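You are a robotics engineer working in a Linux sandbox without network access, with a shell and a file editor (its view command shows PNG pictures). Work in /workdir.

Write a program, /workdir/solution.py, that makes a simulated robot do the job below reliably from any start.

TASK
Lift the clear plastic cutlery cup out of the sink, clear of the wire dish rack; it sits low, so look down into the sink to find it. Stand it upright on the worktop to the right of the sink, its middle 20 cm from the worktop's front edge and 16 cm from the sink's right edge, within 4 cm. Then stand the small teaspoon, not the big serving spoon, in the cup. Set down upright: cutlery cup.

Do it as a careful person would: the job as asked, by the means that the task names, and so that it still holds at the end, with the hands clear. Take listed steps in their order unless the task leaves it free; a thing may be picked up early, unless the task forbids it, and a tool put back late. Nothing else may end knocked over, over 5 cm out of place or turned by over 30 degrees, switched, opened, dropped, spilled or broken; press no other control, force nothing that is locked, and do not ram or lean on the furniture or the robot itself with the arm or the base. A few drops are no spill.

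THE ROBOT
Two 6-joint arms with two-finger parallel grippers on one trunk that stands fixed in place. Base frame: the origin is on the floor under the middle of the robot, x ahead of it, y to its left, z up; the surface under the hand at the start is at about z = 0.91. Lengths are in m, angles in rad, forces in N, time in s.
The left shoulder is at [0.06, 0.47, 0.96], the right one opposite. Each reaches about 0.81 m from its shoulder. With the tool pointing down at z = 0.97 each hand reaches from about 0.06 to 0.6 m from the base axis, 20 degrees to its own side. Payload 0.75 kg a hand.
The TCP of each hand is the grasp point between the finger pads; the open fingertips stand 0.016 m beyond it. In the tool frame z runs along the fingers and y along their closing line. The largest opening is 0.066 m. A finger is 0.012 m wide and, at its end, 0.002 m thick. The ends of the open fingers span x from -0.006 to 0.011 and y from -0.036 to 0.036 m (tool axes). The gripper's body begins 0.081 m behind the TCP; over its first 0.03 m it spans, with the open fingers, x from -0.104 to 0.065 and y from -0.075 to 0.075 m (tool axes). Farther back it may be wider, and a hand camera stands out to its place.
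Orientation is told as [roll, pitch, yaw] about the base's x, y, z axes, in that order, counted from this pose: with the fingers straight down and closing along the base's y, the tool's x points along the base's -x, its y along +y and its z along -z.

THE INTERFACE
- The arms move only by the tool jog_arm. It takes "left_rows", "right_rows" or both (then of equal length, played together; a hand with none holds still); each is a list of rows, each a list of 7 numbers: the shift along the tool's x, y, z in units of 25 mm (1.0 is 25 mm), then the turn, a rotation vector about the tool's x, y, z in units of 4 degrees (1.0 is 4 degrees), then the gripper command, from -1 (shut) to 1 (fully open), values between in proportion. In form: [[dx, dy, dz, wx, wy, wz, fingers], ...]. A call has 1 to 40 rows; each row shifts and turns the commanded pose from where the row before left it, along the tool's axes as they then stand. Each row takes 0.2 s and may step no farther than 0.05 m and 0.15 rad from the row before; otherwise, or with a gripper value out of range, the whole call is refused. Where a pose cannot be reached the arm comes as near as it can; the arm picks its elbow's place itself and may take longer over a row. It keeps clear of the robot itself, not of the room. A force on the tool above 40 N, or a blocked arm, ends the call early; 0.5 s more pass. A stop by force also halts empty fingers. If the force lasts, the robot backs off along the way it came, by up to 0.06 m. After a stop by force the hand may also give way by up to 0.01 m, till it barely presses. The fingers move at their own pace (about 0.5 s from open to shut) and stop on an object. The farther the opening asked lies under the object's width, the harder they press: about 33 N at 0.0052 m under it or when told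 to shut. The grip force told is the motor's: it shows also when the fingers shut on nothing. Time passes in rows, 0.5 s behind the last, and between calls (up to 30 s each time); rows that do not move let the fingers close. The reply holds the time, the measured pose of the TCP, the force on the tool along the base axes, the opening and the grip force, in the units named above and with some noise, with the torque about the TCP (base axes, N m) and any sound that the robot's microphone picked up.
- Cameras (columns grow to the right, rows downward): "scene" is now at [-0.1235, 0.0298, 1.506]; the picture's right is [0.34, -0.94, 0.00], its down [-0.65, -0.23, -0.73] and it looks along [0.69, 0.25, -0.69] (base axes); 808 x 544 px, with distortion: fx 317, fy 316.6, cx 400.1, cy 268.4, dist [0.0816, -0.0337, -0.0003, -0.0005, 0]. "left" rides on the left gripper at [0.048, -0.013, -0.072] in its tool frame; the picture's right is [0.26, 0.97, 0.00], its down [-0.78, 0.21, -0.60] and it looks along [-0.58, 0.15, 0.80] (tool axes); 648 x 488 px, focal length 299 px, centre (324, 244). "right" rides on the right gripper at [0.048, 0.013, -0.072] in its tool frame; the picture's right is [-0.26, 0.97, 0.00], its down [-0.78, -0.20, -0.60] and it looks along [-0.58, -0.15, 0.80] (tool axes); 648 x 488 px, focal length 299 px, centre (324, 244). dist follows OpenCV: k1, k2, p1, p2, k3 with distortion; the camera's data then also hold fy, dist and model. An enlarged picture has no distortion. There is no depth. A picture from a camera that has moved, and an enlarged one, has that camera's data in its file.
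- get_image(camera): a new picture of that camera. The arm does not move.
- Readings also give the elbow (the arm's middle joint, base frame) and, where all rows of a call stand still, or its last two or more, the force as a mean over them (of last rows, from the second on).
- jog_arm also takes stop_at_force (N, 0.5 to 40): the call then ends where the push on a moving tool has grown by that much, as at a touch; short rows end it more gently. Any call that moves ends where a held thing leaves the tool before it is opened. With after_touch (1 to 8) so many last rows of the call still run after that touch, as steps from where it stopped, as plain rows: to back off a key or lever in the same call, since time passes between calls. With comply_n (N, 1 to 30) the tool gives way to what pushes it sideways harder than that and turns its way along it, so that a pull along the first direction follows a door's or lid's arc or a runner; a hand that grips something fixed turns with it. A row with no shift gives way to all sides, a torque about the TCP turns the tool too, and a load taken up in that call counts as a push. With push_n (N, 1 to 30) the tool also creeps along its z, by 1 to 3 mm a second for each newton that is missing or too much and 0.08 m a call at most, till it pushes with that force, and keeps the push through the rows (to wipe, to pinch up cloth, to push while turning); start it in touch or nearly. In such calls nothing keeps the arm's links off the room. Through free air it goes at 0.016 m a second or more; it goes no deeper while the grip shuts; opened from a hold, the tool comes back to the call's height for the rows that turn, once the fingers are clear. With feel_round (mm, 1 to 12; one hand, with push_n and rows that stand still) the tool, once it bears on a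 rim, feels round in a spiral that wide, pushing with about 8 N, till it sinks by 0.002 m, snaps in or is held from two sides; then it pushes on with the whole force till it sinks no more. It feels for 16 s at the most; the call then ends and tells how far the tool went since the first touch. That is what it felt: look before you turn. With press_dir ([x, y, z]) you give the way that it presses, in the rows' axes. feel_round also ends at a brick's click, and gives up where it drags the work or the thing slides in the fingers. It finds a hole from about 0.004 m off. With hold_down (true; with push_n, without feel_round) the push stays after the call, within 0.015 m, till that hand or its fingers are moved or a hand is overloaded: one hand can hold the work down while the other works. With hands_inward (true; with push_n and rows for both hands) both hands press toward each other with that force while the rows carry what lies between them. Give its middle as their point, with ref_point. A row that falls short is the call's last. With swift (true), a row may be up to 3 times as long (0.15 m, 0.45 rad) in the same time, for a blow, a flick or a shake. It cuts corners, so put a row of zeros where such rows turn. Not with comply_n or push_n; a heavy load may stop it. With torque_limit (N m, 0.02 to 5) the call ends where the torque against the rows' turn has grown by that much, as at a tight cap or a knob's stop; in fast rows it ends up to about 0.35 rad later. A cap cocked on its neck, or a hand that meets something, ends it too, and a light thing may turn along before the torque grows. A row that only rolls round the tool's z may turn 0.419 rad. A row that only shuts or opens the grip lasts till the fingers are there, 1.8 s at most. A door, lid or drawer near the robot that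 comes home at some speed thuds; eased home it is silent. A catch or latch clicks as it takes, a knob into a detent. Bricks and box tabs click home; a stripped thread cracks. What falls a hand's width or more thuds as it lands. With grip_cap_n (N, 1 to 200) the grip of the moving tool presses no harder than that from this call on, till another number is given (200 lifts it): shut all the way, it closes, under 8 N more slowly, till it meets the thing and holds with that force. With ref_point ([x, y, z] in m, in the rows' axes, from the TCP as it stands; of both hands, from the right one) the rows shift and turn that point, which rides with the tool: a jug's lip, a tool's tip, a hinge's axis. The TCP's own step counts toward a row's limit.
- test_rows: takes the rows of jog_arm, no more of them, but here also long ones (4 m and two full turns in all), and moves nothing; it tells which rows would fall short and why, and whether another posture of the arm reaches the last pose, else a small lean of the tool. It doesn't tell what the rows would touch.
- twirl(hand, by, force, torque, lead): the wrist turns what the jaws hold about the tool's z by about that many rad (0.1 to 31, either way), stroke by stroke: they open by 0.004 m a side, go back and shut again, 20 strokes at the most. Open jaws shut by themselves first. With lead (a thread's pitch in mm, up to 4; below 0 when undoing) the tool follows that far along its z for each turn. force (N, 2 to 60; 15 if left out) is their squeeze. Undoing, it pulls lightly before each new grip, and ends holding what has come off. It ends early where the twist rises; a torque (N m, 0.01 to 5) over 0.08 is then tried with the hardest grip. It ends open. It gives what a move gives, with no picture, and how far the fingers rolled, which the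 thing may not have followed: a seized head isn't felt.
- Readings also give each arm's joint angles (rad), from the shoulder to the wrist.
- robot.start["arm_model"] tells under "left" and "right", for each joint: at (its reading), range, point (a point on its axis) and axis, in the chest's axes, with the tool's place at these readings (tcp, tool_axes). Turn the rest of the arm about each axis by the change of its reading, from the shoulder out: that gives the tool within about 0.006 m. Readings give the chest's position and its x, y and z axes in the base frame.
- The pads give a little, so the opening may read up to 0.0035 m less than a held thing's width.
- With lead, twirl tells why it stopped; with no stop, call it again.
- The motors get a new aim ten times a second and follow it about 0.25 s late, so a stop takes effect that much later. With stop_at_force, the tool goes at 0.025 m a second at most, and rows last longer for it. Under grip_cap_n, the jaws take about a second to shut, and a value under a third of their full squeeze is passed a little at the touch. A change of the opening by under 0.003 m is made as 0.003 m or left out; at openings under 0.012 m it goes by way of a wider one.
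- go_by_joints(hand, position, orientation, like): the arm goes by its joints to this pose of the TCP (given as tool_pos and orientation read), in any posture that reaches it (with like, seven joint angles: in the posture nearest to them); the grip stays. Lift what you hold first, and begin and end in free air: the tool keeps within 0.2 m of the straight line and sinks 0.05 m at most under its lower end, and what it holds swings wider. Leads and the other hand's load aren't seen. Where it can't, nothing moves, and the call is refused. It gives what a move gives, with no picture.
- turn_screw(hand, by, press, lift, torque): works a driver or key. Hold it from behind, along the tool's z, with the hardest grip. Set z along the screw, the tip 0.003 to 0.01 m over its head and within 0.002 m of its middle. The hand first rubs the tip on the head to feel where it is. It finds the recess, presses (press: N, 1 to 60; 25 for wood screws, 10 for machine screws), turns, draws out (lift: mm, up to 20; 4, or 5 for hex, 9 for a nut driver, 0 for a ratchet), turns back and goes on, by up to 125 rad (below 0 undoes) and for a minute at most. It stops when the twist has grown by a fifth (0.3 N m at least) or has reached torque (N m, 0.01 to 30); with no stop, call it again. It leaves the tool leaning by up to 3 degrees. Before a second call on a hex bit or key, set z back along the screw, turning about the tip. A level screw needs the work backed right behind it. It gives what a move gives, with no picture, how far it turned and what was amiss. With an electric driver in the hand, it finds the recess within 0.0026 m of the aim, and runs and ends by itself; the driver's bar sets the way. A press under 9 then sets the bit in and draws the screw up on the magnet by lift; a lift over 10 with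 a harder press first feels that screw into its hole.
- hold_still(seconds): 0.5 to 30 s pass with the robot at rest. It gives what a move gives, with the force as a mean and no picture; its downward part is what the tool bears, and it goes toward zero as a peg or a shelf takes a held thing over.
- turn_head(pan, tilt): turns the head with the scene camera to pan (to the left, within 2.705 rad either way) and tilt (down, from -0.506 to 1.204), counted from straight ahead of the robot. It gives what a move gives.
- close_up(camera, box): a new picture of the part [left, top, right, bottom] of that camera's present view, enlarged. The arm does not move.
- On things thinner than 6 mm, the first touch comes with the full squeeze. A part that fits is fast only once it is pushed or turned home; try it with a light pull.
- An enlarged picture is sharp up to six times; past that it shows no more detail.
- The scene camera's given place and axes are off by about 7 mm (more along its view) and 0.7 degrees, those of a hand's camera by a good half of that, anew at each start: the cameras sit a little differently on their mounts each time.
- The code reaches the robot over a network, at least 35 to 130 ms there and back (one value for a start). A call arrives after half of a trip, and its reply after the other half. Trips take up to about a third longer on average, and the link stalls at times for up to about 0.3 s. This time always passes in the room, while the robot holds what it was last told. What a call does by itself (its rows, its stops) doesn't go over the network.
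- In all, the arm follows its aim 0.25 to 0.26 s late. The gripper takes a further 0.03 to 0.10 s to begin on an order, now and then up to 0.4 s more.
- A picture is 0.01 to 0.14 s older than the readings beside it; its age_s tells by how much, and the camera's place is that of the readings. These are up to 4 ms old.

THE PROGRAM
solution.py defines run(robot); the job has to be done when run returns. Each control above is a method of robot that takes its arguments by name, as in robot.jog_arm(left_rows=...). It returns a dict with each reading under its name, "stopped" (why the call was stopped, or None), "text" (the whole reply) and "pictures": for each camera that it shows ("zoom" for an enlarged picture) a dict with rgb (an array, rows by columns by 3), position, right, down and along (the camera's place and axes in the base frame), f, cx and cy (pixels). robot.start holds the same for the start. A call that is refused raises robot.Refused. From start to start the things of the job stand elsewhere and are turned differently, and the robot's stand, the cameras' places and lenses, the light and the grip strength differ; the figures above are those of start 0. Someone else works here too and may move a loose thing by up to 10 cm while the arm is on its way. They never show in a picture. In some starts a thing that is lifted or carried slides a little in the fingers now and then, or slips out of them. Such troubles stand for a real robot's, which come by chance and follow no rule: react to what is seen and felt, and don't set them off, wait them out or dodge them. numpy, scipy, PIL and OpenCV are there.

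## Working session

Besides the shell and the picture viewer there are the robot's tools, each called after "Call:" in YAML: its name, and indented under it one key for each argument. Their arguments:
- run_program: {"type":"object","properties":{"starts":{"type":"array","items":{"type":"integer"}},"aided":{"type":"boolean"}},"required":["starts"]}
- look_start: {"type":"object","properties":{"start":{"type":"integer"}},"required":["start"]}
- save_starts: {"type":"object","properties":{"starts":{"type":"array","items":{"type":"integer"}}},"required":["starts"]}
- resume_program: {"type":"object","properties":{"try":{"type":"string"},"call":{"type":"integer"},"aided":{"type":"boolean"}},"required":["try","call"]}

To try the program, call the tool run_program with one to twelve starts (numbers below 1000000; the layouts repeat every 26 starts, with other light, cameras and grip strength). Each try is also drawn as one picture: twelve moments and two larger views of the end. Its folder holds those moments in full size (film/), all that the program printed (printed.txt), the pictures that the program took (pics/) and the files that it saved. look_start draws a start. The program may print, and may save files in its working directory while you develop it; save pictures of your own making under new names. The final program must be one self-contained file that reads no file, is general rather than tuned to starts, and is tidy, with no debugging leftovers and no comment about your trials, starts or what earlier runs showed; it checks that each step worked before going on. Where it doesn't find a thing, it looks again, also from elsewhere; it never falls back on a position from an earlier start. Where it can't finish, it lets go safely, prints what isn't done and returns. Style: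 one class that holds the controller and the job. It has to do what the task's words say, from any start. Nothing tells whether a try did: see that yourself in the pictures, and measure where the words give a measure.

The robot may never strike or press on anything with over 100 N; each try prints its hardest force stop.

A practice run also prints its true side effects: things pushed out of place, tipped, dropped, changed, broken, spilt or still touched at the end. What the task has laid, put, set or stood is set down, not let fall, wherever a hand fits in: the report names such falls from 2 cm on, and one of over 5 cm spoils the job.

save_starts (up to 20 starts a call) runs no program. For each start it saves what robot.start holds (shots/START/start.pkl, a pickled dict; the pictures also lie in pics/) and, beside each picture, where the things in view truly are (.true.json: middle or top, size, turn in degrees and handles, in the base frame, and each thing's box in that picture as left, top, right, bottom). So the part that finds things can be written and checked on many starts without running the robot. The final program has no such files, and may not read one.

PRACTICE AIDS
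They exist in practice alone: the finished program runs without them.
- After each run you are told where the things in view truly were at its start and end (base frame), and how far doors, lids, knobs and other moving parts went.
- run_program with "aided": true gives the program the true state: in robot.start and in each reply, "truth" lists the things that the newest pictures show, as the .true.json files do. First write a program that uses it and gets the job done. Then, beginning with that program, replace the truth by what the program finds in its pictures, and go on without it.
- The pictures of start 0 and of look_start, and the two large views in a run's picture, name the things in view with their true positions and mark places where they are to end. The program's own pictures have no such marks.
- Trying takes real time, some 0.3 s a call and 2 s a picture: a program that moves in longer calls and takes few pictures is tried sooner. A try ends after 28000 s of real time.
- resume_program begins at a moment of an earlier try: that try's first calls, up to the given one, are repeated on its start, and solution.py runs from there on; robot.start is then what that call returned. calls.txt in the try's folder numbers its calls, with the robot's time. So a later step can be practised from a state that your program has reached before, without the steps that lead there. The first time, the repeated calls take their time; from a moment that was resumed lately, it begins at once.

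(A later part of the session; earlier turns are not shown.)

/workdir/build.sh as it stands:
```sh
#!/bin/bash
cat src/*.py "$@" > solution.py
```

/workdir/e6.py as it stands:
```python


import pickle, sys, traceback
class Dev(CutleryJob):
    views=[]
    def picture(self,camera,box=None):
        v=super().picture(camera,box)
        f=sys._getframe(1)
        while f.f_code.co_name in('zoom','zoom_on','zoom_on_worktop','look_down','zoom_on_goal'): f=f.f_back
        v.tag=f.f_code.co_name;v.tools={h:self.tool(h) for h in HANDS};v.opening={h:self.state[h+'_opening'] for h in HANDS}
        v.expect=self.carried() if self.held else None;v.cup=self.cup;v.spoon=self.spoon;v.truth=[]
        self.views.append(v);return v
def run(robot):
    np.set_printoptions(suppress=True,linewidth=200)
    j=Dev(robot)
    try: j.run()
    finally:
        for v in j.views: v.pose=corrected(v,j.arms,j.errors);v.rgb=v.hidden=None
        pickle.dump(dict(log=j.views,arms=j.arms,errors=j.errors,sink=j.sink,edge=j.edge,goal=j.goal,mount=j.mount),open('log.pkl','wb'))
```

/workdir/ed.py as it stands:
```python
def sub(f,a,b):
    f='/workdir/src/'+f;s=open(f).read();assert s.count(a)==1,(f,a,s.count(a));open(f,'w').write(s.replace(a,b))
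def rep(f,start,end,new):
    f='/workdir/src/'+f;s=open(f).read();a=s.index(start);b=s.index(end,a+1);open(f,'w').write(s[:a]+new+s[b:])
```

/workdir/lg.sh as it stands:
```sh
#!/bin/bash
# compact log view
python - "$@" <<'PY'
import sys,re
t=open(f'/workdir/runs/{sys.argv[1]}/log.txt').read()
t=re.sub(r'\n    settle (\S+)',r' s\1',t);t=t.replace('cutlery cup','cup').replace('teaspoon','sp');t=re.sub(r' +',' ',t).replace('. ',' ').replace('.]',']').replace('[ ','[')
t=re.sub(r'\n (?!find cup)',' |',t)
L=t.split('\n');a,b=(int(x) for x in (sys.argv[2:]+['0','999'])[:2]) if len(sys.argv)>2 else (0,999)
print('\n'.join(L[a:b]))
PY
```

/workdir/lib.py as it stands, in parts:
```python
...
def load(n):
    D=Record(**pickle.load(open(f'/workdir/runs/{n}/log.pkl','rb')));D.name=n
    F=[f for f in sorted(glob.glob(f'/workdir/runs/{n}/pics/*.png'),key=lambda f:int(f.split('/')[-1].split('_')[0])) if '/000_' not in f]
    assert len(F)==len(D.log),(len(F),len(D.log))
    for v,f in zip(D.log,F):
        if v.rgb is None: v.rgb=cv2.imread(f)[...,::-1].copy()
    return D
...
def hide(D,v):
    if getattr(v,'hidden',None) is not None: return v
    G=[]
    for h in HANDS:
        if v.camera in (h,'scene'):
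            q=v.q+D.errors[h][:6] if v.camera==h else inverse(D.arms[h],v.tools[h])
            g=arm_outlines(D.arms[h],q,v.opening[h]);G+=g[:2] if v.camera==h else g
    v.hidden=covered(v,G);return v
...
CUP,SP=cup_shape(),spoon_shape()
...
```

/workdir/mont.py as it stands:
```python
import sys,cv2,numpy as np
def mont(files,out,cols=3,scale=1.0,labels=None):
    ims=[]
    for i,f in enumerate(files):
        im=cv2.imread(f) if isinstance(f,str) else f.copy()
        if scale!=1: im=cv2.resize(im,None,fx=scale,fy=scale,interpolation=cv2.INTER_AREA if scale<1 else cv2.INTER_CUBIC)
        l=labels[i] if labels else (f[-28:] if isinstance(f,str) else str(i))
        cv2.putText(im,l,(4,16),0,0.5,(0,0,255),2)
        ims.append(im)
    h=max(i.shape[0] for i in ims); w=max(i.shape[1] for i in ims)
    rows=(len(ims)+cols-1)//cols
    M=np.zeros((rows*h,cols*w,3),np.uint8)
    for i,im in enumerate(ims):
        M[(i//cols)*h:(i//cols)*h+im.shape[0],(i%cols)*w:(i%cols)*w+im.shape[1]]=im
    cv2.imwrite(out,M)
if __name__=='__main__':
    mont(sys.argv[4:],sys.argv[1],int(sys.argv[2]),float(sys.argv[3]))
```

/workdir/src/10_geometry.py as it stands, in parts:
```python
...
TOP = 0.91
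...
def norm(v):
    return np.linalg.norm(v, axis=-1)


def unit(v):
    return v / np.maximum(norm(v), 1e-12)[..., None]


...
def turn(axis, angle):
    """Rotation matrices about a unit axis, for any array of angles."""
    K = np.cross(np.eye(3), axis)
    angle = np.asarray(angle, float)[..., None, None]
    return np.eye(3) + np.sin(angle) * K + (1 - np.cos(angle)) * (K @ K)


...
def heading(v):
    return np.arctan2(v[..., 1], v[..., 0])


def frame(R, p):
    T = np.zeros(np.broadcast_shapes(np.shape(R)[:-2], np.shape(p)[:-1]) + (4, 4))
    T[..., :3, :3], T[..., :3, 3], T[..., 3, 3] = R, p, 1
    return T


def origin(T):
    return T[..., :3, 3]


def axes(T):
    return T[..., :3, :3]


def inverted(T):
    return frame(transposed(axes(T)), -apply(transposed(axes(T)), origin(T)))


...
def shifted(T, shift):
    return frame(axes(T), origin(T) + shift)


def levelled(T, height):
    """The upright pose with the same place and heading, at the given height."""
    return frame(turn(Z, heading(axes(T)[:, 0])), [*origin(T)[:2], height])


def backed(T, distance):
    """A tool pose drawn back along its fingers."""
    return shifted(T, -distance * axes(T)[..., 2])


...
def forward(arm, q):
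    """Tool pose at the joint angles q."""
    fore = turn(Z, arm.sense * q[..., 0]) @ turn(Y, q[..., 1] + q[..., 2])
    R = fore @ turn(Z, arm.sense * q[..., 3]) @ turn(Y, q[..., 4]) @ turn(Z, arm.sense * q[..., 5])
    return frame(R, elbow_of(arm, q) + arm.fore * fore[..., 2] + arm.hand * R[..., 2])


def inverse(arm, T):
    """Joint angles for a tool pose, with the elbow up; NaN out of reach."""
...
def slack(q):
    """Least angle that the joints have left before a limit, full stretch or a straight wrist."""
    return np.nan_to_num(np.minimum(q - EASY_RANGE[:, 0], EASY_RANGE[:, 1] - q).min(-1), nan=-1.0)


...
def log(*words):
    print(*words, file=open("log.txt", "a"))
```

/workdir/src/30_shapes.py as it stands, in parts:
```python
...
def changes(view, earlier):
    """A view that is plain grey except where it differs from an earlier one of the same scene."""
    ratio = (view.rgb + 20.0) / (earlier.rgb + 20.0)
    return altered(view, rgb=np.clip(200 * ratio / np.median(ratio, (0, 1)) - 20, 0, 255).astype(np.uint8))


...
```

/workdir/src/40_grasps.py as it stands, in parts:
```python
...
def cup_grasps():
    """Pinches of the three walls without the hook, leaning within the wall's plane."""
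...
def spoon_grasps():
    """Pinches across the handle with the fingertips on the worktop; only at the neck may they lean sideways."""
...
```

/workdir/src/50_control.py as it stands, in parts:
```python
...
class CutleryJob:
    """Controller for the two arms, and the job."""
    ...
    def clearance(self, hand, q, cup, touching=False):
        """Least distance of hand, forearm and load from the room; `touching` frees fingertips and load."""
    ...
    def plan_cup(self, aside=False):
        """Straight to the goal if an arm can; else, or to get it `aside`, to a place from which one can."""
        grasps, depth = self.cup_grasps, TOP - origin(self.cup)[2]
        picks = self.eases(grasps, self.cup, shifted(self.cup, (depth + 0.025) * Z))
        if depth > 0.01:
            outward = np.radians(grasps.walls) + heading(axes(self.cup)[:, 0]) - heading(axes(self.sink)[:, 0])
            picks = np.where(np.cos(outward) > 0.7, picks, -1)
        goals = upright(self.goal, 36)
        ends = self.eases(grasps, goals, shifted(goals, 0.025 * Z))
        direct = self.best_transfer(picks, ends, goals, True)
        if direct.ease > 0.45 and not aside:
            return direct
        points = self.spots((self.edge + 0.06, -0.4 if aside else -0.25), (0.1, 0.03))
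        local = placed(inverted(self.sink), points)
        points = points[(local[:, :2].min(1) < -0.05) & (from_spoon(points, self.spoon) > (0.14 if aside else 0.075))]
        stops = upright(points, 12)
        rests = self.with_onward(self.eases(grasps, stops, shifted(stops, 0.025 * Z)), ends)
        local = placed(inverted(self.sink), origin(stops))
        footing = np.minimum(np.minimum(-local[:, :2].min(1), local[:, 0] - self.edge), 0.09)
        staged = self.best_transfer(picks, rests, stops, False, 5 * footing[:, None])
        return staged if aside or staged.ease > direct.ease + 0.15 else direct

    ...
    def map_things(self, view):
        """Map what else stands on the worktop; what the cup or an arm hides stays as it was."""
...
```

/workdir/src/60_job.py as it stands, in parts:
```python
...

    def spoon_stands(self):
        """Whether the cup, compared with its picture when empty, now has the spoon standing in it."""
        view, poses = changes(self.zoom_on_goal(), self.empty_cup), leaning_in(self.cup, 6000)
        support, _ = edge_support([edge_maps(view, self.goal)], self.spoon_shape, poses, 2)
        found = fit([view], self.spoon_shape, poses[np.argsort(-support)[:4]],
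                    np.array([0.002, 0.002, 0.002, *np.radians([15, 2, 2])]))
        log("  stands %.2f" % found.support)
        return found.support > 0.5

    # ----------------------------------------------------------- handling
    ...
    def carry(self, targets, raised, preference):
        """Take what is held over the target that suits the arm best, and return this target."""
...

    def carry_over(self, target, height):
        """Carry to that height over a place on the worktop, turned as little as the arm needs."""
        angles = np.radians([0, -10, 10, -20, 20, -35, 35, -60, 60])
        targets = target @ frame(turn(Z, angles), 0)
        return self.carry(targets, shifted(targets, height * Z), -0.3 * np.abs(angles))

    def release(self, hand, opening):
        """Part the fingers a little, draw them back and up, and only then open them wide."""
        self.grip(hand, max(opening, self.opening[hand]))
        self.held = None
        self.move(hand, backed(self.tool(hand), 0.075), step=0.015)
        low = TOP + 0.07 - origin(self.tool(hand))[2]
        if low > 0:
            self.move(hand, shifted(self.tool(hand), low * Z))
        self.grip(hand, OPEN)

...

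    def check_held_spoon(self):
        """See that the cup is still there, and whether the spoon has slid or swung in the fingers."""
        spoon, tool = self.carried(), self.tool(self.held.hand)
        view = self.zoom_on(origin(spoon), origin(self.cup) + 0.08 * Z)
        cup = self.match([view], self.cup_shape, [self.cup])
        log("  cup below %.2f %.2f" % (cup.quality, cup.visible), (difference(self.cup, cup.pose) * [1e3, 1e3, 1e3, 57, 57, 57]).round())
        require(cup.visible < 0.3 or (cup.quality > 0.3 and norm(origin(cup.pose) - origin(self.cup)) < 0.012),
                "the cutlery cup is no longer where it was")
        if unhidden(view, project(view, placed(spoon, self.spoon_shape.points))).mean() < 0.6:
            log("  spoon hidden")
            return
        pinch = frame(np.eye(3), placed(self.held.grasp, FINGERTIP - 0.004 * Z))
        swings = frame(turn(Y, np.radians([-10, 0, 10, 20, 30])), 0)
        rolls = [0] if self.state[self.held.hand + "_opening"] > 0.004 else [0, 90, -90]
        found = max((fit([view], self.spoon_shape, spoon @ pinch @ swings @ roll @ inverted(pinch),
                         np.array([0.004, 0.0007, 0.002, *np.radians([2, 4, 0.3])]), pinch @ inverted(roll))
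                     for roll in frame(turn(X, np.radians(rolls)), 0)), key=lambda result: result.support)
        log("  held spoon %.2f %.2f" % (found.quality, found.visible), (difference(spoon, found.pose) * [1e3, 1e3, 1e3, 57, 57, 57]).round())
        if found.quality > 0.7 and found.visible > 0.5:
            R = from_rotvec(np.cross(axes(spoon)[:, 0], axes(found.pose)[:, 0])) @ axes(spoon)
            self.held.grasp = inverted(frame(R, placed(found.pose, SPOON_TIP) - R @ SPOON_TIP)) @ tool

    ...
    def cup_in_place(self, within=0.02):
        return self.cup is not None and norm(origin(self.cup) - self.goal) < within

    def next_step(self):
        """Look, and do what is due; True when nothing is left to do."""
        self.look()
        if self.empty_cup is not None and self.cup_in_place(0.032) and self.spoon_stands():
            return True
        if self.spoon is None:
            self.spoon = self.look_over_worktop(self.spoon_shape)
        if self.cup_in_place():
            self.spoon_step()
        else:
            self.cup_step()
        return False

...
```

Call:
run_program:
  starts: [59,61,63,64,65,66,67,68]

```text
start 59: the program ran to its end; ended at 376 s after 242 calls; force stops 0; side effects: none; picture: runs/011_start59/film.png
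truly, at the start (base frame, m): cutlery cup middle [0.568, 0.262, 0.709], turned -95.0 degrees; teaspoon middle [0.527, -0.232, 0.917], turned -122.0 degrees; dishwasher program dial middle [0.383, -0.165, 0.777], turned to 0.0 degrees (shut 0.0, open 240.0); dishwasher power button middle [0.392, -0.105, 0.771], slid to -0.0 (shut 0.0, open 0.002)
truly, at the end (base frame, m): cutlery cup middle [0.553, 0.001, 0.964], turned -28.0 degrees; right worktop top [0.68, -0.53, 0.91], turned -90.0 degrees; teaspoon middle [0.539, 0.026, 0.97], turned -73.0 degrees; dishwasher start button middle [0.392, -0.445, 0.771], slid to -0.0 (shut 0.0, open 0.002); serving spoon middle [0.47, -0.858, 0.916], turned -90.0 degrees
truly, parts that move: dishwasher program dial turns from 0 (shut) to 240 (open) degrees: 0 at the start, 0 to 0 on the way, 0 at the end; dishwasher power button slides from 0 (shut) to 2 (open) mm: -0 at the start, -0 to -0 on the way, -0 at the end; dishwasher start button slides from 0 (shut) to 2 (open) mm: -0 at the start, -0 to -0 on the way, -0 at the end; disposer button slides from 0 (shut) to 5 (open) mm: -0 at the start, -0 to -0 on the way, -0 at the end; tap lever turns from 0 (shut) to 30 (open) degrees: -0 at the start, -0 to -0 on the way, -0 at the end; right sink cupboard door turns from 0 (shut) to 108 (open) degrees: 0 at the start, 0 to 0 on the way, 0 at the end
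Setback: the teaspoon did not come up
Setback: the teaspoon did not come up
Done: the cutlery cup stands in its place with the teaspoon in it.

start 61: the program ran to its end; ended at 234 s after 142 calls; force stops 0; side effects: none; picture: runs/011_start61/film.png
truly, at the start (base frame, m): cutlery cup middle [0.518, 0.312, 0.709], turned -95.0 degrees; right worktop top [0.63, -0.48, 0.91], turned -90.0 degrees; teaspoon middle [0.468, -0.115, 0.917], turned -68.0 degrees; dishwasher program dial middle [0.333, -0.115, 0.777], turned to 0.0 degrees (shut 0.0, open 240.0); dishwasher power button middle [0.342, -0.055, 0.771], slid to -0.0 (shut 0.0, open 0.002); green mug middle [0.651, -0.096, 0.955], turned -120.0 degrees
truly, at the end (base frame, m): cutlery cup middle [0.513, 0.053, 0.964], turned -3.0 degrees; right worktop top [0.63, -0.48, 0.91], turned -90.0 degrees; teaspoon middle [0.509, 0.026, 0.979], turned 100.0 degrees; serving spoon middle [0.42, -0.808, 0.916], turned -90.0 degrees; dishwasher start button middle [0.342, -0.395, 0.771], slid to -0.0 (shut 0.0, open 0.002)
truly, parts that move: dishwasher program dial turns from 0 (shut) to 240 (open) degrees: 0 at the start, 0 to 0 on the way, 0 at the end; dishwasher power button slides from 0 (shut) to 2 (open) mm: -0 at the start, -0 to -0 on the way, -0 at the end; dishwasher start button slides from 0 (shut) to 2 (open) mm: -0 at the start, -0 to -0 on the way, -0 at the end; disposer button slides from 0 (shut) to 5 (open) mm: -0 at the start, -0 to -0 on the way, -0 at the end; tap lever turns from 0 (shut) to 30 (open) degrees: -0 at the start, -0 to -0 on the way, -0 at the end; temperature collar turns from 0 (shut) to 90 (open) degrees: -0 at the start, -0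 to -0 on the way, -0 at the end; right sink cupboard door turns from 0 (shut) to 108 (open) degrees: 0 at the start, 0 to 0 on the way, 0 at the end
Done: the cutlery cup stands in its place with the teaspoon in it.

start 63: the program ran to its end; ended at 238 s after 144 calls; force stops 0; side effects: none; picture: runs/011_start63/film.png
truly, at the start (base frame, m): cutlery cup middle [0.468, 0.262, 0.709], turned -95.0 degrees; teaspoon middle [0.417, -0.237, 0.917], turned -6.0 degrees; dishwasher power button middle [0.292, -0.105, 0.771], slid to -0.0 (shut 0.0, open 0.002); dishwasher program dial middle [0.283, -0.165, 0.777], turned to 0.0 degrees (shut 0.0, open 240.0); green mug middle [0.601, -0.146, 0.955], turned -120.0 degrees
truly, at the end (base frame, m): cutlery cup middle [0.461, 0.007, 0.964], turned -22.0 degrees; right worktop top [0.58, -0.53, 0.91], turned -90.0 degrees; teaspoon middle [0.458, 0.041, 0.98], turned -111.0 degrees; cutlery cup top [0.454, 0.012, 0.914], turned -17.0 degrees; dishwasher start button middle [0.292, -0.445, 0.771], slid to -0.0 (shut 0.0, open 0.002); serving spoon middle [0.37, -0.858, 0.916], turned -90.0 degrees; side plate middle [0.65, -0.55, 0.92], turned -90.0 degrees
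truly, parts that move: dishwasher power button slides from 0 (shut) to 2 (open) mm: -0 at the start, -0 to -0 on the way, -0 at the end; dishwasher program dial turns from 0 (shut) to 240 (open) degrees: 0 at the start, 0 to 0 on the way, 0 at the end; dishwasher start button slides from 0 (shut) to 2 (open) mm: -0 at the start, -0 to -0 on the way, -0 at the end; disposer button slides from 0 (shut) to 5 (open) mm: -0 at the start, -0 to -0 on the way, -0 at the end; tap lever turns from 0 (shut) to 30 (open) degrees: -0 at the start, -0 to -0 on the way, -0 at the end; temperature collar turns from 0 (shut) to 90 (open) degrees: -0 at the start, -0 to -0 on the way, -0 at the end; right sink cupboard door turns from 0 (shut) to 108 (open) degrees: 0 at the start, 0 to 0 on the way, 0 at the end
Setback: the cutlery cup did not get to its place
Done: the cutlery cup stands in its place with the teaspoon in it.

start 64: the program ran to its end; ended at 292 s after 186 calls; force stops 0; side effects: none; picture: runs/011_start64/film.png
truly, at the start (base frame, m): cutlery cup middle [0.468, 0.162, 0.709], turned -95.0 degrees; teaspoon middle [0.451, -0.317, 0.917], turned -143.0 degrees; dishwasher power button middle [0.292, -0.205, 0.771], slid to -0.0 (shut 0.0, open 0.002); dishwasher program dial middle [0.283, -0.265, 0.777], turned to 0.0 degrees (shut 0.0, open 240.0); green mug middle [0.601, -0.246, 0.955], turned -120.0 degrees
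truly, at the end (base frame, m): cutlery cup middle [0.458, -0.097, 0.964], turned -40.0 degrees; right worktop top [0.58, -0.63, 0.91], turned -90.0 degrees; teaspoon middle [0.449, -0.05, 0.978], turned -81.0 degrees; dishwasher start button middle [0.292, -0.545, 0.771], slid to -0.0 (shut 0.0, open 0.002); side plate middle [0.65, -0.65, 0.92], turned -90.0 degrees; cream bowl middle [0.64, -0.41, 0.932], turned -90.0 degrees
truly, parts that move: dishwasher power button slides from 0 (shut) to 2 (open) mm: -0 at the start, -0 to -0 on the way, -0 at the end; dishwasher program dial turns from 0 (shut) to 240 (open) degrees: 0 at the start, 0 to 0 on the way, 0 at the end; dishwasher start button slides from 0 (shut) to 2 (open) mm: -0 at the start, -0 to -0 on the way, -0 at the end; disposer button slides from 0 (shut) to 5 (open) mm: -0 at the start, -0 to -0 on the way, -0 at the end; tap lever turns from 0 (shut) to 30 (open) degrees: -0 at the start, -0 to -0 on the way, -0 at the end; right sink cupboard door turns from 0 (shut) to 108 (open) degrees: 0 at the start, 0 to 0 on the way, 0 at the end
Done: the cutlery cup stands in its place with the teaspoon in it.

start 65: the program ran to its end; ended at 292 s after 186 calls; force stops 0; side effects: none; picture: runs/011_start65/film.png
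truly, at the start (base frame, m): cutlery cup middle [0.468, 0.162, 0.709], turned -95.0 degrees; teaspoon middle [0.435, -0.175, 0.917], turned -65.0 degrees; dishwasher power button middle [0.292, -0.205, 0.771], slid to -0.0 (shut 0.0, open 0.002); dishwasher program dial middle [0.283, -0.265, 0.777], turned to 0.0 degrees (shut 0.0, open 240.0); green mug middle [0.601, -0.246, 0.955], turned -120.0 degrees
truly, at the end (base frame, m): cutlery cup middle [0.459, -0.096, 0.964], turned -40.0 degrees; right worktop top [0.58, -0.63, 0.91], turned -90.0 degrees; teaspoon middle [0.449, -0.052, 0.977], turned -79.0 degrees; dishwasher start button middle [0.292, -0.545, 0.771], slid to -0.0 (shut 0.0, open 0.002); side plate middle [0.65, -0.65, 0.92], turned -90.0 degrees
truly, parts that move: dishwasher power button slides from 0 (shut) to 2 (open) mm: -0 at the start, -0 to -0 on the way, -0 at the end; dishwasher program dial turns from 0 (shut) to 240 (open) degrees: 0 at the start, 0 to 0 on the way, 0 at the end; dishwasher start button slides from 0 (shut) to 2 (open) mm: -0 at the start, -0 to -0 on the way, -0 at the end; disposer button slides from 0 (shut) to 5 (open) mm: -0 at the start, -0 to -0 on the way, -0 at the end; tap lever turns from 0 (shut) to 30 (open) degrees: -0 at the start, -0 to -0 on the way, -0 at the end; temperature collar turns from 0 (shut) to 90 (open) degrees: -0 at the start, -0 to -0 on the way, -0 at the end; right sink cupboard door turns from 0 (shut) to 108 (open) degrees: 0 at the start, 0 to 0 on the way, 0 at the end
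Done: the cutlery cup stands in its place with the teaspoon in it.

start 66: the program ran to its end; ended at 174 s after 108 calls; force stops 0; side effects: none; picture: runs/011_start66/film.png
truly, at the start (base frame, m): cutlery cup middle [0.468, 0.362, 0.709], turned -95.0 degrees; right worktop top [0.58, -0.43, 0.91], turned -90.0 degrees; teaspoon middle [0.3, -0.143, 0.917], turned 63.0 degrees; cutlery cup top [0.471, 0.369, 0.66], turned -90.0 degrees; dishwasher start button middle [0.292, -0.345, 0.771], slid to -0.0 (shut 0.0, open 0.002); serving spoon middle [0.37, -0.758, 0.916], turned -90.0 degrees; side plate middle [0.65, -0.45, 0.92], turned -90.0 degrees
truly, at the end (base frame, m): cutlery cup middle [0.448, 0.101, 0.964], turned -80.0 degrees; right worktop top [0.58, -0.43, 0.91], turned -90.0 degrees; teaspoon middle [0.469, 0.145, 0.978], turned -135.0 degrees; cutlery cup top [0.449, 0.109, 0.914], turned -76.0 degrees; serving spoon middle [0.37, -0.758, 0.916], turned -90.0 degrees; dishwasher start button middle [0.292, -0.345, 0.771], slid to -0.0 (shut 0.0, open 0.002)
truly, parts that move: dishwasher start button slides from 0 (shut) to 2 (open) mm: -0 at the start, -0 to -0 on the way, -0 at the end; dishwasher program dial turns from 0 (shut) to 240 (open) degrees: 0 at the start, 0 to 0 on the way, 0 at the end; dishwasher power button slides from 0 (shut) to 2 (open) mm: -0 at the start, -0 to -0 on the way, -0 at the end; tap lever turns from 0 (shut) to 30 (open) degrees: -0 at the start, -0 to -0 on the way, -0 at the end; disposer button slides from 0 (shut) to 5 (open) mm: -0 at the start, -0 to -0 on the way, -0 at the end; temperature collar turns from 0 (shut) to 90 (open) degrees: -0 at the start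, -0 to -0 on the way, -0 at the end; tap spout turns from 0 (shut) to 60 (open) degrees: 0 at the start, 0 to 0 on the way, 0 at the end; right sink cupboard door turns from 0 (shut) to 108 (open) degrees: 0 at the start, 0 to 0 on the way, 0 at the end
Done: the cutlery cup stands in its place with the teaspoon in it.

start 67: the program ran to its end; ended at 294 s after 193 calls; force stops 0; side effects: none; picture: runs/011_start67/film.png
truly, at the start (base frame, m): cutlery cup middle [0.518, 0.212, 0.709], turned -95.0 degrees; right worktop top [0.63, -0.58, 0.91], turned -90.0 degrees; teaspoon middle [0.508, -0.123, 0.917], turned 105.0 degrees; dishwasher power button middle [0.342, -0.155, 0.771], slid to -0.0 (shut 0.0, open 0.002); dishwasher program dial middle [0.333, -0.215, 0.777], turned to 0.0 degrees (shut 0.0, open 240.0); green mug middle [0.651, -0.196, 0.955], turned -120.0 degrees
truly, at the end (base frame, m): cutlery cup middle [0.494, -0.04, 0.964], turned -91.0 degrees; right worktop top [0.63, -0.58, 0.91], turned -90.0 degrees; teaspoon middle [0.522, -0.003, 0.978], turned -140.0 degrees; cutlery cup top [0.496, -0.033, 0.914], turned -86.0 degrees; dishwasher start button middle [0.342, -0.495, 0.771], slid to -0.0 (shut 0.0, open 0.002)
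truly, parts that move: dishwasher power button slides from 0 (shut) to 2 (open) mm: -0 at the start, -0 to -0 on the way, -0 at the end; dishwasher program dial turns from 0 (shut) to 240 (open) degrees: 0 at the start, 0 to 0 on the way, 0 at the end; dishwasher start button slides from 0 (shut) to 2 (open) mm: -0 at the start, -0 to -0 on the way, -0 at the end; disposer button slides from 0 (shut) to 5 (open) mm: -0 at the start, -0 to -0 on the way, -0 at the end; tap lever turns from 0 (shut) to 30 (open) degrees: -0 at the start, -0 to -0 on the way, -0 at the end; right sink cupboard door turns from 0 (shut) to 108 (open) degrees: 0 at the start, 0 to 0 on the way, 0 at the end
Setback: the teaspoon is no longer where it was
Done: the cutlery cup stands in its place with the teaspoon in it.

start 68: the program ran to its end; ended at 257 s after 169 calls; force stops 0; side effects: none; picture: runs/011_start68/film.png
truly, at the start (base frame, m): cutlery cup middle [0.468, 0.212, 0.709], turned -95.0 degrees; teaspoon middle [0.35, -0.157, 0.917], turned 81.0 degrees; cutlery cup top [0.471, 0.219, 0.66], turned -90.0 degrees; dishwasher power button middle [0.292, -0.155, 0.771], slid to -0.0 (shut 0.0, open 0.002); dishwasher program dial middle [0.283, -0.215, 0.777], turned to 0.0 degrees (shut 0.0, open 240.0); green mug middle [0.601, -0.196, 0.955], turned -120.0 degrees; dish brush middle [0.547, 0.272, 0.722], turned -89.0 degrees
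truly, at the end (base frame, m): cutlery cup middle [0.462, -0.04, 0.964], turned 1.0 degrees; right worktop top [0.58, -0.58, 0.91], turned -90.0 degrees; teaspoon middle [0.442, -0.024, 0.969], turned -38.0 degrees; dishwasher start button middle [0.292, -0.495, 0.771], slid to -0.0 (shut 0.0, open 0.002); side plate middle [0.65, -0.6, 0.92], turned -90.0 degrees
truly, parts that move: dishwasher power button slides from 0 (shut) to 2 (open) mm: -0 at the start, -0 to -0 on the way, -0 at the end; dishwasher program dial turns from 0 (shut) to 240 (open) degrees: 0 at the start, 0 to 0 on the way, 0 at the end; dishwasher start button slides from 0 (shut) to 2 (open) mm: -0 at the start, -0 to -0 on the way, -0 at the end; disposer button slides from 0 (shut) to 5 (open) mm: -0 at the start, -0 to -0 on the way, -0 at the end; tap lever turns from 0 (shut) to 30 (open) degrees: -0 at the start, -0 to -0 on the way, -0 at the end; temperature collar turns from 0 (shut) to 90 (open) degrees: -0 at the start, -0 to -0 on the way, -0 at the end; right sink cupboard door turns from 0 (shut) to 108 (open) degrees: 0 at the start, 0 to 0 on the way, 0 at the end
Setback: the teaspoon did not get to its place
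Done: the cutlery cup stands in its place with the teaspoon in it.
```

```bash
cd /workdir; ./lg.sh 011_start59 3 20; echo; ./lg.sh 011_start63 3 9; echo; ./lg.sh 011_start68 7 14; grep -h stands runs/011*/log.txt | tr -d '\n'
```

```text
 find cup scene 0.31 0.27 [0.596 -0.131 0.911] -8 |find sp scene 1.33 1.36 [0.528 -0.234 0.909] -121
SPOON right 0.50 False 48 [[-0.259, 0.0, -0.966], [0.01, 0.0, 0.016]] [0.502 -0.239 0.91 ] t 52 |hover 1.35 0.90 [3 -2 -1 -6 -1 -1] s-0.1 s-0.8 s-1.2 s-0.4 s1.2 s2.9 |table [2.1 1.6 1 ] |shut 0.0048 |carry 1.00 0 s-0.3 s0.4 s0.7 s2.2 s3.5 s5.1 |down [2.7 -0.8 7.8] |find sp scene 1.40 1.42 [0.503 -0.241 0.91 ] 118 |sink 0.75 0.74 [0.574 0.27 0.66 ]
CUP left 0.55 False 14 [0.441 0.071 0.91 ] t 128 |hover 0.77 0.73 [1 2 -2 1 0 1] |shut 0.0014 |held cup 0.56 1.05 [3 1 -3 -0 -0 1] |carry 1.00 0 |held cup 0.54 1.02 [1 -2 -3 -1 1 0] |carry 1.00 0 s-0.0 s-1.3 s-1.3 s0.7 s1.1 s0.5 s-0.2 s2.1 s2.4 s1.1 s1.8 s3.2 |down [-2.1 -1.1 -4.1]
 find cup scene 0.65 0.65 [0.435 0.07 0.91 ] 0 |find sp scene 1.39 1.42 [0.503 -0.241 0.91 ] 118
CUP left 0.83 True 50 [0.551 0.011 0.91 ] t 179 |hover 0.53 0.61 [1 -4 0 -0 -0 1] |shut 0.0014 |held cup 0.48 0.89 [2 2 2 -0 0 -0] |carry 0.87 0 |held cup 0.41 0.77 [2 -8 -10 -3 -0 0] |carry 0.62 0 s0.9 s2.1 s0.6 s3.3 s4.8 |down [2.9 1.3 6.5]
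 find cup scene 0.52 0.53 [0.542 0.007 0.91 ] 62 |find sp scene 1.39 1.41 [0.503 -0.241 0.91 ] 118
SPOON right 0.51 True 8 [[0.259, 0.0, -0.966], [-0.04, 0.0, 0.018]] [0.557 0.035 0.983] t 225 |hover 1.42 1.00 [1 2 1 -3 -1 -0] s1.5 s1.9 s2.3 s2.9 s3.3 s4.8 |table [-0.3 -1.3 1.5] |shut 0.0075
STOPPED stopped in row 3 (right hand): the held thing left the tool; the commanded pose is now the measured one
SETBACK the sp did not come up
 find cup scene 0.53 0.51 [0.542 0.007 0.911] 63 |find sp scene 1.41 1.47 [0.51 -0.249 0.91 ] 115 |stands 0.07
SPOON right 0.58 True 10 [[0.5, 0.0, -0.866], [-0.044, 0.0, 0.018]] [0.565 0.022 0.986] t 270 |hover 1.28 1.00 [2 2 0 -15 -1 -1] s0.5 s0.9 s0.2 s-0.8 s0.7 s1.7 s2.8 s4.5 |table [1.7 -0.8 1.8] |shut 0.0070
STOPPED stopped in row 5 (right hand): the held thing left the tool; the commanded pose is now the measured one
SETBACK the sp did not come up
 find cup scene 0.52 0.51 [0.541 0.007 0.911] 63 |find sp scene 1.31 1.28 [0.515 -0.252 0.911] 113 |stands 0.08
SPOON right 0.41 True 8 [[0.259, 0.0, -0.966], [-0.04, 0.0, 0.018]] [0.556 0.035 0.983] t 308 |hover 1.39 1.00 [0 0 1 14 -1 -1] s0.9 s0.9 s0.7 s0.7 s0.7 s2.2 s3.8 s5.3 |table [-0.1 -0.1 0.9] |shut 0.0071 |carry 0.69 12 |cup below 0.49 0.90 [0 -1 1 1 -0 1] |held spoon 0.95 0.81 [3 0 -3 0 2 0] |carry 0.83 12 |in [-1 1.8 1.6] 0.0014
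 find cup scene 0.52 0.50 [0.542 0.008 0.91 ] 62 |find sp scene 0.70 0.70 [0.733 -0.244 0.909] -171 |stands 0.57


 find cup scene 0.32 0.28 [0.495 -0.121 0.91 ] -7 |find sp scene 1.22 1.22 [0.409 -0.239 0.91 ] -9 |sink 0.63 0.69 [0.47 0.273 0.654]
CUP left 0.57 True 8 [0.448 0.014 0.91 ] t 72 |hover 0.72 0.67 [-0 2 3 1 -0 0] |shut 0.0011 |held cup 0.52 0.95 [-3 -0 -6 -1 2 0] |carry 0.17 0 |held cup 0.56 0.60 [-2 -1 -5 -0 2 -0] |carry -0.43 0
SETBACK the cup did not get to its place s0.8 s1.4 s2.7 s4.2 |down [1.3 -2.4 6.8]
 find cup scene 0.31 0.29 [0.495 -0.121 0.91 ] -7 |find sp scene 1.19 1.22 [0.409 -0.239 0.911] -9 |sink 0.63 0.69 [0.468 0.272 0.657]
CUP left 0.50 True 6 [0.448 0.014 0.91 ] t 135 |hover 0.72 0.77 [0 2 -0 1 -1 -0] |shut 0.0011 |held cup 0.52 0.87 [-3 -1 -2 -0 1 0] |carry 0.84 0 |held cup 0.50 0.65 [0 -0 -0 -1 0 1] |carry 0.77 0 s0.3 s0.2 s1.5 s1.1 s0.3 s2.0 s4.2 |down [-0.4 -0.1 1.5]
 find cup scene 0.48 0.48 [0.445 0.016 0.911] 69 |find sp scene 1.21 1.21 [0.409 -0.239 0.91 ] -9

 find cup scene 0.52 0.54 [0.45 -0.036 0.91 ] 91 |find sp scene 1.27 1.40 [0.351 -0.159 0.91 ] 80
SPOON right 0.75 True 10 [[0.5, 0.0, -0.866], [-0.044, 0.0, 0.018]] [0.449 -0.004 0.983] t 162 |hover 1.26 1.00 [-0 -0 -1 -3 -1 2] s-0.0 s-0.8 s-0.9 s-0.1 s0.9 s1.8 s4.2 |table [-0.1 -1.1 1.1] |shut 0.0075 |carry 1.00 12
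STOPPED stopped in row 5 (right hand): the held thing left the tool; the commanded pose is now the measured one
SETBACK the sp did not get to its place
 find cup scene 0.52 0.55 [0.449 -0.036 0.91 ] 90 |find sp scene 1.00 1.35 [0.341 -0.211 0.911] 72 |stands 0.03
SPOON right 0.61 True 10 [[0.5, 0.0, -0.866], [-0.044, 0.0, 0.018]] [0.449 -0.004 0.983] t 200 |hover 1.15 1.00 [-2 -0 1 13 -1 1] s1.0 s0.8 s0.5 s1.2 s2.3 s3.6 s5.3 |table [0.3 -1.5 0.6] |shut 0.0071 |carry 0.97 12 |cup below 0.48 0.92 [0 -0 0 1 -1 -0] |held spoon 0.79 0.80 [6 -1 -1 -5 0 -0] |carry 1.00 12 |in [2.2 0.6 -0.2] 0.001
 find cup scene 0.50 0.52 [0.449 -0.036 0.91 ] 91 |find sp scene 0.70 0.72 [0.579 -0.359 0.911] -96 |stands 0.88
  stands 0.07  stands 0.08  stands 0.57  stands 1.00  stands 0.84  stands 1.02  stands 0.99  stands 1.07  stands 1.07  stands 0.03  stands 0.88
```

```bash
cd /workdir && cat > t17.py <<'E'
from lib import *
def job(D):
    j=CutleryJob.__new__(CutleryJob);j.arms,j.errors,j.sink,j.edge,j.goal,j.mount=D.arms,D.errors,D.sink,D.edge,D.goal,D.mount
    j.cup_shape,j.spoon_shape,j.cup_grasps,j.spoon_grasps=CUP,SP,cup_grasps(),spoon_grasps();j.things=j.cup=j.spoon=j.held=None;j.overview=D.log[0]
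    j.map_things(hide(D,D.log[1]));return j
if __name__=='__main__':
  D=load('011_start63');j=job(D)
  for i,v in enumerate(D.log):
    if v.tag=='check_held_cup' and v.camera=='left':
        g=inverted(v.expect)@v.tools['left'];q=inverse(j.arms['left'],v.tools['left'])
        print(i,origin(v.expect),round(np.degrees(heading(axes(v.expect)[:,0]))),'q',q,'slack %.2f'%slack(q))
        if origin(v.expect)[1]<.1:
            T=levelled(v.expect,TOP)@g
            for P in (T,backed(T,.07),shifted(T,.03*Z)):
                q=inverse(j.arms['left'],P);print('   ',q,'%.2f'%slack(q),j.clearance('left',q[None],None,True))
E
python t17.py; python - <<'E'
import pickle,glob
s=pickle.load(open(sorted(glob.glob('/workdir/shots/*/start.pkl'))[0],'rb'));print(s['arm_model']['left']['range'])
E
```

```text
16 [0.471 0.275 0.949] -3 q [0.265 0.426 1.084 0.205 1.868 0.234] slack 0.29
18 [0.447 0.014 0.948] 80 q [0.895 0.635 0.708 0.09  1.538 2.278] slack 0.06
    [0.891 0.604 0.889 0.1   1.39  2.261] 0.24 [0.135]
    [0.877 0.573 0.714 0.102 1.596 2.268] 0.06 [0.203]
    [0.891 0.627 0.748 0.099 1.508 2.272] 0.10 [0.165]
25 [0.47  0.276 0.949] -2 q [0.258 0.523 0.951 0.245 2.04  0.267] slack 0.12
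27 [0.448 0.01  0.944] 70 q [0.815 0.562 0.888 0.303 1.396 1.997] slack 0.24
    [0.816 0.554 1.015 0.309 1.283 1.961] 0.37 [0.113]
    [0.775 0.489 0.911 0.31  1.458 1.974] 0.26 [0.178]
    [0.816 0.562 0.902 0.301 1.384 1.994] 0.25 [0.143]
[[-3.05433, 3.05433], [-1.81514, 1.22173], [0.0, 0.0], [0.03491, 3.10669], [-3.05433, 3.05433], [-1.8326, 2.19911], [-3.05433, 3.05433]]
```

```bash
cd /workdir && cat p1.py | head -50; python - <<'E'
from lib import *
D=load('011_start63');a=D.arms['left'];print(a)
for e in (.55,.65,.75,.85,.95,1.05,1.15):
    q=np.array([0,.5,e,0,1.5,0]);print(e,round(1e3*(a.upper+a.fore-norm(origin(backed(forward(a,q),a.hand))-a.shoulder)),1))
E
```

```text
# offline planner test on all layouts
import glob,json,pickle,time
exec(''.join(open(f).read() for f in sorted(glob.glob('src/*.py'))))
np.set_printoptions(suppress=True,linewidth=200,precision=3)
class R_: pass
def setup(s):
    r=R_();r.start=pickle.load(open(f'shots/{s}/start.pkl','rb'));j=CutleryJob(r);T={}
    for f in glob.glob(f'shots/{s}/pics/*.true.json'):
        for t in json.load(open(f))['things']:
            if 'centre' in t: T[t['name']]=t
    st=(np.array(T['cutlery cup']['centre'])-[0.468,0.162,0.709])*[1,1,0]
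    j.sink=frame(np.eye(3),st+[0.369,0.075,TOP]);j.edge=-0.119;j.goal=st+[.45,-.087,TOP]
    g=plane_grid(j.sink,*j.AREA,0.002)-st
    j.things=np.minimum(np.minimum(norm(g[...,:2]-[.61,-.23])-.045,norm(g[...,:2]-[.68,-.26])-.05),norm(g[...,:2]-[.65,-.41])-.09)
    j.overview=Record(pose=frame(np.eye(3),[-.12,0,1.5]))
    j.cup=frame(turn(Z,np.radians(-5)),st+[.467,.169,.655]);sp=T['teaspoon'];j.spoon=frame(turn(Z,np.radians(sp['yaw'])),[*sp['centre'][:2],TOP])
    return j,st
def show(p,G,st,kind):
    g=G.poses[p.grasp]
    return '%s %.2f L%.0f %s>%s %.0f'%(p.hand[0],p.ease,np.degrees(np.arcsin(g[0 if kind=='s' or G.walls[p.grasp]==0 else 1,2])),(G.alongs[p.grasp].item(),round(np.degrees(np.arcsin(g[1,2])))) if kind=='s' else G.walls[p.grasp],(origin(p.target)-st)[:2].round(2),np.degrees(heading(axes(p.target)[:,0])))
if __name__=='__main__':
  for s in range(26):
    j,st=setup(s);t=time.time();o=[]
    p=j.plan_spoon(frame(np.eye(3),j.goal))
    if not p.final: o.append('SP '+show(p,j.spoon_grasps,st,'s'));j.spoon=p.target
    for k in range(3):
        p=j.plan_cup();o.append('C '+show(p,j.cup_grasps,st,'c'));j.cup=p.target
        if norm(origin(j.cup)-j.goal)<1e-3: break
    p=j.plan_spoon(j.cup);o.append('IN '+show(p,j.spoon_grasps,st,'s')+' side%.2f '%abs(p.target[:3,1]@unit(j.goal-[-.12,0,1.5]))+str(p.final))
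    print(s,st[:2].round(2),'%.1fs'%(time.time()-t),' | '.join(o))
namespace(shoulder=array([0.06, 0.47, 0.96]), sense=np.float64(-1.0), upper=np.float64(0.30583351680285153), crank=np.float64(0.19587762346672274), fore=np.float64(0.3000802059450106), hand=np.float64(0.19981063535257573))
0.55 9.5
0.65 15.6
0.75 23.1
0.85 32.1
0.95 42.6
1.05 54.4
1.15 67.6
```

```bash
cd /workdir && python - <<'E'
from ed import *
f='60_job.py'
sub(f,'''        log("  stands %.2f" % found.support)
        return found.support > 0.5
''','''        log("  stands %.2f" % found.support)
        return found.support > (0.4 if self.spoon is None else 0.65)
''')
sub(f,'''        """Whether the cup, compared with its picture when empty, now has the spoon standing in it."""
''','''        """Whether the cup, compared with its picture when empty, now has the spoon standing in it.

        It takes more proof while something on the worktop looks like the spoon.
        """
''')
sub(f,"self.cup_in_place(0.032)","self.cup_in_place(0.027)")
rep(f,"    def carry_over","    def release",'''    def carry_over(self, target, height):
        """Carry to that height over a place on the worktop, turned and drawn in as little as the arm needs."""
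        angles = np.radians([0, -10, 10, -20, 20, -35, 35, -60, 60])
        inward = unit((self.arms[self.held.hand].shoulder - origin(target)) * [1, 1, 0])
        targets = target @ frame(turn(Z, angles), 0)
        targets = np.concatenate([targets, shifted(targets, 0.01 * inward)])
        return self.carry(targets, shifted(targets, height * Z), -0.3 * np.r_[np.abs(angles), np.abs(angles) + 1])

''')
f='50_control.py'
sub(f,"shifted(self.cup, (depth + 0.025) * Z)","shifted(self.cup, (depth + 0.035) * Z)")
sub(f,"shifted(goals, 0.025 * Z)","shifted(goals, 0.04 * Z)")
sub(f,"shifted(stops, 0.025 * Z)","shifted(stops, 0.04 * Z)")
E
python p1.py | cut -c1-170
python - <<'E'
from lib import *
ims=[]
for n in ('011_start59','011_start68'):
    D=load(n);a=[v for v in D.log if v.tag=='spoon_step'][-1];b=[v for v in D.log if v.tag=='spoon_stands'][-1];c=[v for v in D.log if v.tag=='check_held_spoon'][-1]
    ims+=[c.rgb[...,::-1].copy(),b.rgb[...,::-1].copy(),changes(b,a).rgb[...,::-1].copy()]
mont(ims,'v/a.png',3,.5)
E
```

```text
0 [0. 0.] 2.3s SP r 0.75 L0 (0.005, 0)>[ 0.34 -0.24] 0 | C l 0.95 L-8 0>[0.34 0.  ] 90 | C r 0.95 L16 0>[ 0.45 -0.09] 50 | IN r 0.75 L30 (-0.04, 0)>[ 0.46 -0.06] -100 sid
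1 [0. 0.] 2.2s SP r 0.50 L15 (0.005, -27)>[ 0.43 -0.27] 60 | C l 0.95 L-8 0>[0.34 0.  ] 90 | C r 0.95 L16 0>[ 0.45 -0.09] 50 | IN r 0.75 L30 (-0.04, 0)>[ 0.46 -0.06] -100
2 [ 0.05 -0.05] 2.1s SP r 0.71 L30 (-0.04, 0)>[ 0.46 -0.27] 0 | C l 0.34 L8 0>[0.31 0.06] -30 | C r 0.95 L24 -90>[ 0.45 -0.09] -140 | IN r 0.75 L30 (-0.04, 0)>[ 0.45 -0.0
3 [0.  0.2] 1.1s SP r 0.75 L30 (0.005, 0)>[ 0.34 -0.24] -30 | C l 0.98 L0 0>[ 0.45 -0.09] 10 | IN l 0.75 L30 (-0.04, 0)>[ 0.45 -0.12] 85 side0.67 True
4 [0. 0.] 2.1s SP r 0.75 L0 (0.005, 0)>[ 0.34 -0.24] 0 | C l 0.95 L-8 0>[0.34 0.  ] 90 | C r 0.95 L16 0>[ 0.45 -0.09] 50 | IN r 0.75 L30 (-0.04, 0)>[ 0.46 -0.06] -100 sid
5 [0.  0.1] 0.8s C l 0.95 L0 0>[ 0.34 -0.06] 0 | C l 0.95 L-24 -90>[ 0.45 -0.09] 80 | IN l 0.74 L30 (-0.04, 0)>[ 0.45 -0.12] 95 side0.69 True
6 [ 0.  -0.1] 2.4s SP r 0.75 L0 (0.005, 0)>[ 0.43 -0.27] 0 | C l 0.34 L8 0>[0.31 0.1 ] -30 | C r 0.98 L16 -90>[ 0.45 -0.09] 180 | IN r 0.75 L30 (-0.04, 0)>[ 0.46 -0.06] -
7 [0.1 0.1] 1.4s SP r 0.50 L-15 (0.005, 0)>[ 0.4  -0.34] 120 | C l 0.34 L8 0>[ 0.34 -0.03] 0 | C l 0.83 L-48 -90>[ 0.45 -0.09] 70 | IN r 0.50 L15 (-0.04, 0)>[ 0.46 -0.06]
8 [0. 0.] 1.0s C l 0.95 L-8 0>[0.34 0.  ] 90 | C r 0.95 L16 0>[ 0.45 -0.09] 50 | IN r 0.75 L30 (-0.04, 0)>[ 0.46 -0.06] -100 side0.70 True
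9 [0.05 0.15] 1.6s SP r 0.75 L-30 (0.005, 0)>[ 0.34 -0.24] -60 | C l 0.95 L0 0>[ 0.34 -0.12] 30 | C l 0.95 L-24 -90>[ 0.45 -0.09] 80 | IN l 0.75 L30 (-0.04, 0)>[ 0.46 -0.
10 [0.1 0.2] 1.3s SP r 0.66 L15 (0.005, 14)>[ 0.34 -0.27] -60 | C l 0.48 L0 0>[ 0.34 -0.12] 30 | C l 0.91 L-32 -90>[ 0.45 -0.09] 60 | IN l 0.75 L30 (-0.04, 0)>[ 0.46 -0.1
11 [0.  0.1] 1.0s C l 0.95 L0 0>[ 0.34 -0.09] 30 | C l 0.95 L-24 -90>[ 0.45 -0.09] 80 | IN r 0.74 L30 (-0.04, 0)>[ 0.46 -0.06] -100 side0.68 True
12 [0. 0.] 2.1s SP r 0.75 L0 (0.005, 0)>[ 0.46 -0.3 ] 0 | C l 0.95 L-8 0>[0.34 0.  ] 90 | C r 0.95 L16 0>[ 0.45 -0.09] 50 | IN r 0.75 L30 (-0.04, 0)>[ 0.46 -0.06] -100 si
13 [0. 0.] 2.1s SP r 0.75 L0 (0.005, 0)>[ 0.43 -0.27] 0 | C l 0.95 L-8 0>[0.34 0.  ] 90 | C r 0.95 L16 0>[ 0.45 -0.09] 50 | IN r 0.75 L30 (-0.04, 0)>[ 0.46 -0.06] -100 si
14 [0.  0.2] 0.2s C l 0.98 L0 0>[ 0.45 -0.09] 10 | IN r 0.45 L15 (-0.04, 0)>[ 0.45 -0.06] -95 side0.67 True
15 [0.05 0.05] 1.6s SP r 0.67 L0 (0.005, -14)>[ 0.46 -0.27] 90 | C l 0.83 L0 0>[ 0.34 -0.03] 30 | C r 0.83 L32 90>[ 0.45 -0.09] 0 | IN r 0.70 L30 (-0.04, 0)>[ 0.46 -0.06]
16 [0.   0.05] 0.6s C l 0.95 L-8 0>[ 0.34 -0.06] 60 | C r 0.95 L16 0>[ 0.45 -0.09] 100 | IN r 0.74 L30 (-0.04, 0)>[ 0.45 -0.06] -95 side0.70 True
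17 [0.1 0.1] 0.6s C l 0.34 L8 0>[ 0.34 -0.03] 0 | C l 0.83 L-48 -90>[ 0.45 -0.09] 70 | IN r 0.50 L15 (-0.04, 0)>[ 0.46 -0.06] -110 side0.70 True
18 [0.1 0.1] 1.4s SP r 0.50 L-30 (0.005, 0)>[ 0.37 -0.27] 120 | C l 0.34 L8 0>[ 0.34 -0.03] 0 | C l 0.83 L-48 -90>[ 0.45 -0.09] 70 | IN r 0.50 L15 (-0.04, 0)>[ 0.46 -0.06
19 [0.  0.1] 1.0s C l 0.95 L0 0>[ 0.34 -0.09] 30 | C l 0.95 L-24 -90>[ 0.45 -0.09] 80 | IN r 0.53 L30 (-0.04, 0)>[ 0.46 -0.06] -100 side0.68 True
20 [0.1 0.1] 0.6s C l 0.34 L8 0>[ 0.34 -0.03] 0 | C l 0.83 L-48 -90>[ 0.45 -0.09] 70 | IN r 0.50 L15 (-0.04, 0)>[ 0.46 -0.06] -110 side0.70 True
21 [0.05 0.05] 0.9s C l 0.83 L0 0>[ 0.34 -0.03] 30 | C r 0.83 L32 90>[ 0.45 -0.09] 0 | IN r 0.74 L30 (-0.04, 0)>[ 0.47 -0.06] -120 side0.65 True
22 [0.1 0.1] 0.6s C l 0.34 L8 0>[ 0.34 -0.03] 0 | C l 0.83 L-48 -90>[ 0.45 -0.09] 70 | IN r 0.50 L15 (-0.04, 0)>[ 0.46 -0.06] -110 side0.70 True
23 [0.1 0.1] 1.4s SP r 0.50 L-30 (0.005, 0)>[ 0.37 -0.27] 120 | C l 0.34 L8 0>[ 0.34 -0.03] 0 | C l 0.83 L-48 -90>[ 0.45 -0.09] 70 | IN r 0.50 L15 (-0.04, 0)>[ 0.46 -0.06
24 [0. 0.] 2.1s SP r 0.75 L0 (0.005, 0)>[ 0.43 -0.27] 0 | C l 0.95 L-8 0>[0.34 0.  ] 90 | C r 0.95 L16 0>[ 0.45 -0.09] 50 | IN r 0.75 L30 (-0.04, 0)>[ 0.46 -0.06] -100 si
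25 [0.05 0.05] 0.8s C l 0.83 L0 0>[ 0.34 -0.03] 30 | C r 0.83 L32 90>[ 0.45 -0.09] 0 | IN r 0.51 L30 (-0.04, 0)>[ 0.46 -0.06] -105 side0.71 True
```

View /workdir/v/a.png

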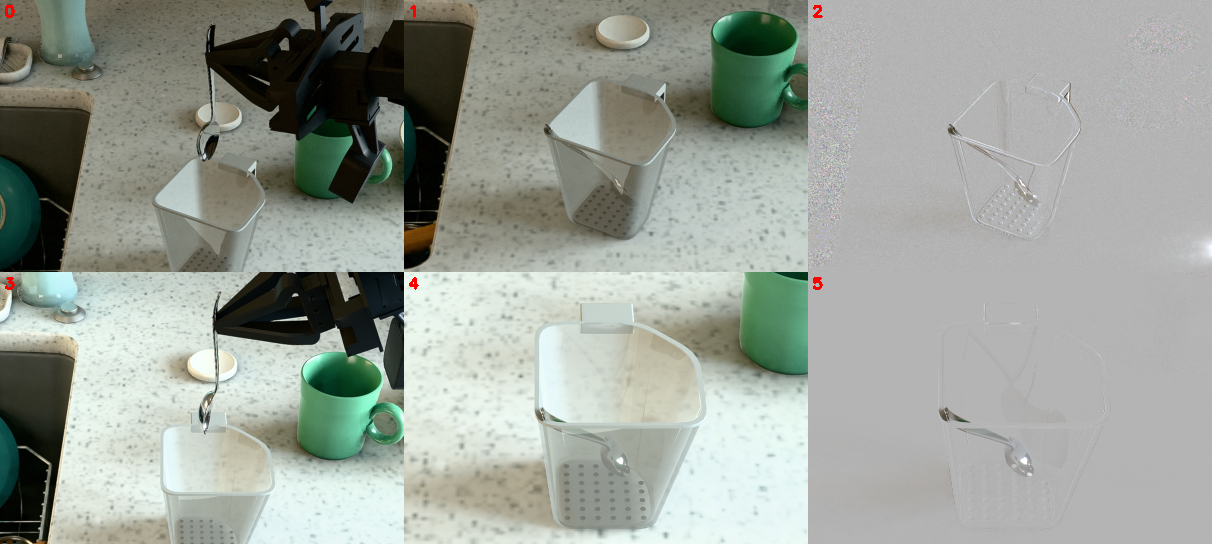

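```bash
cd /workdir && ./build.sh e6.py
```

```text
(no output)
```

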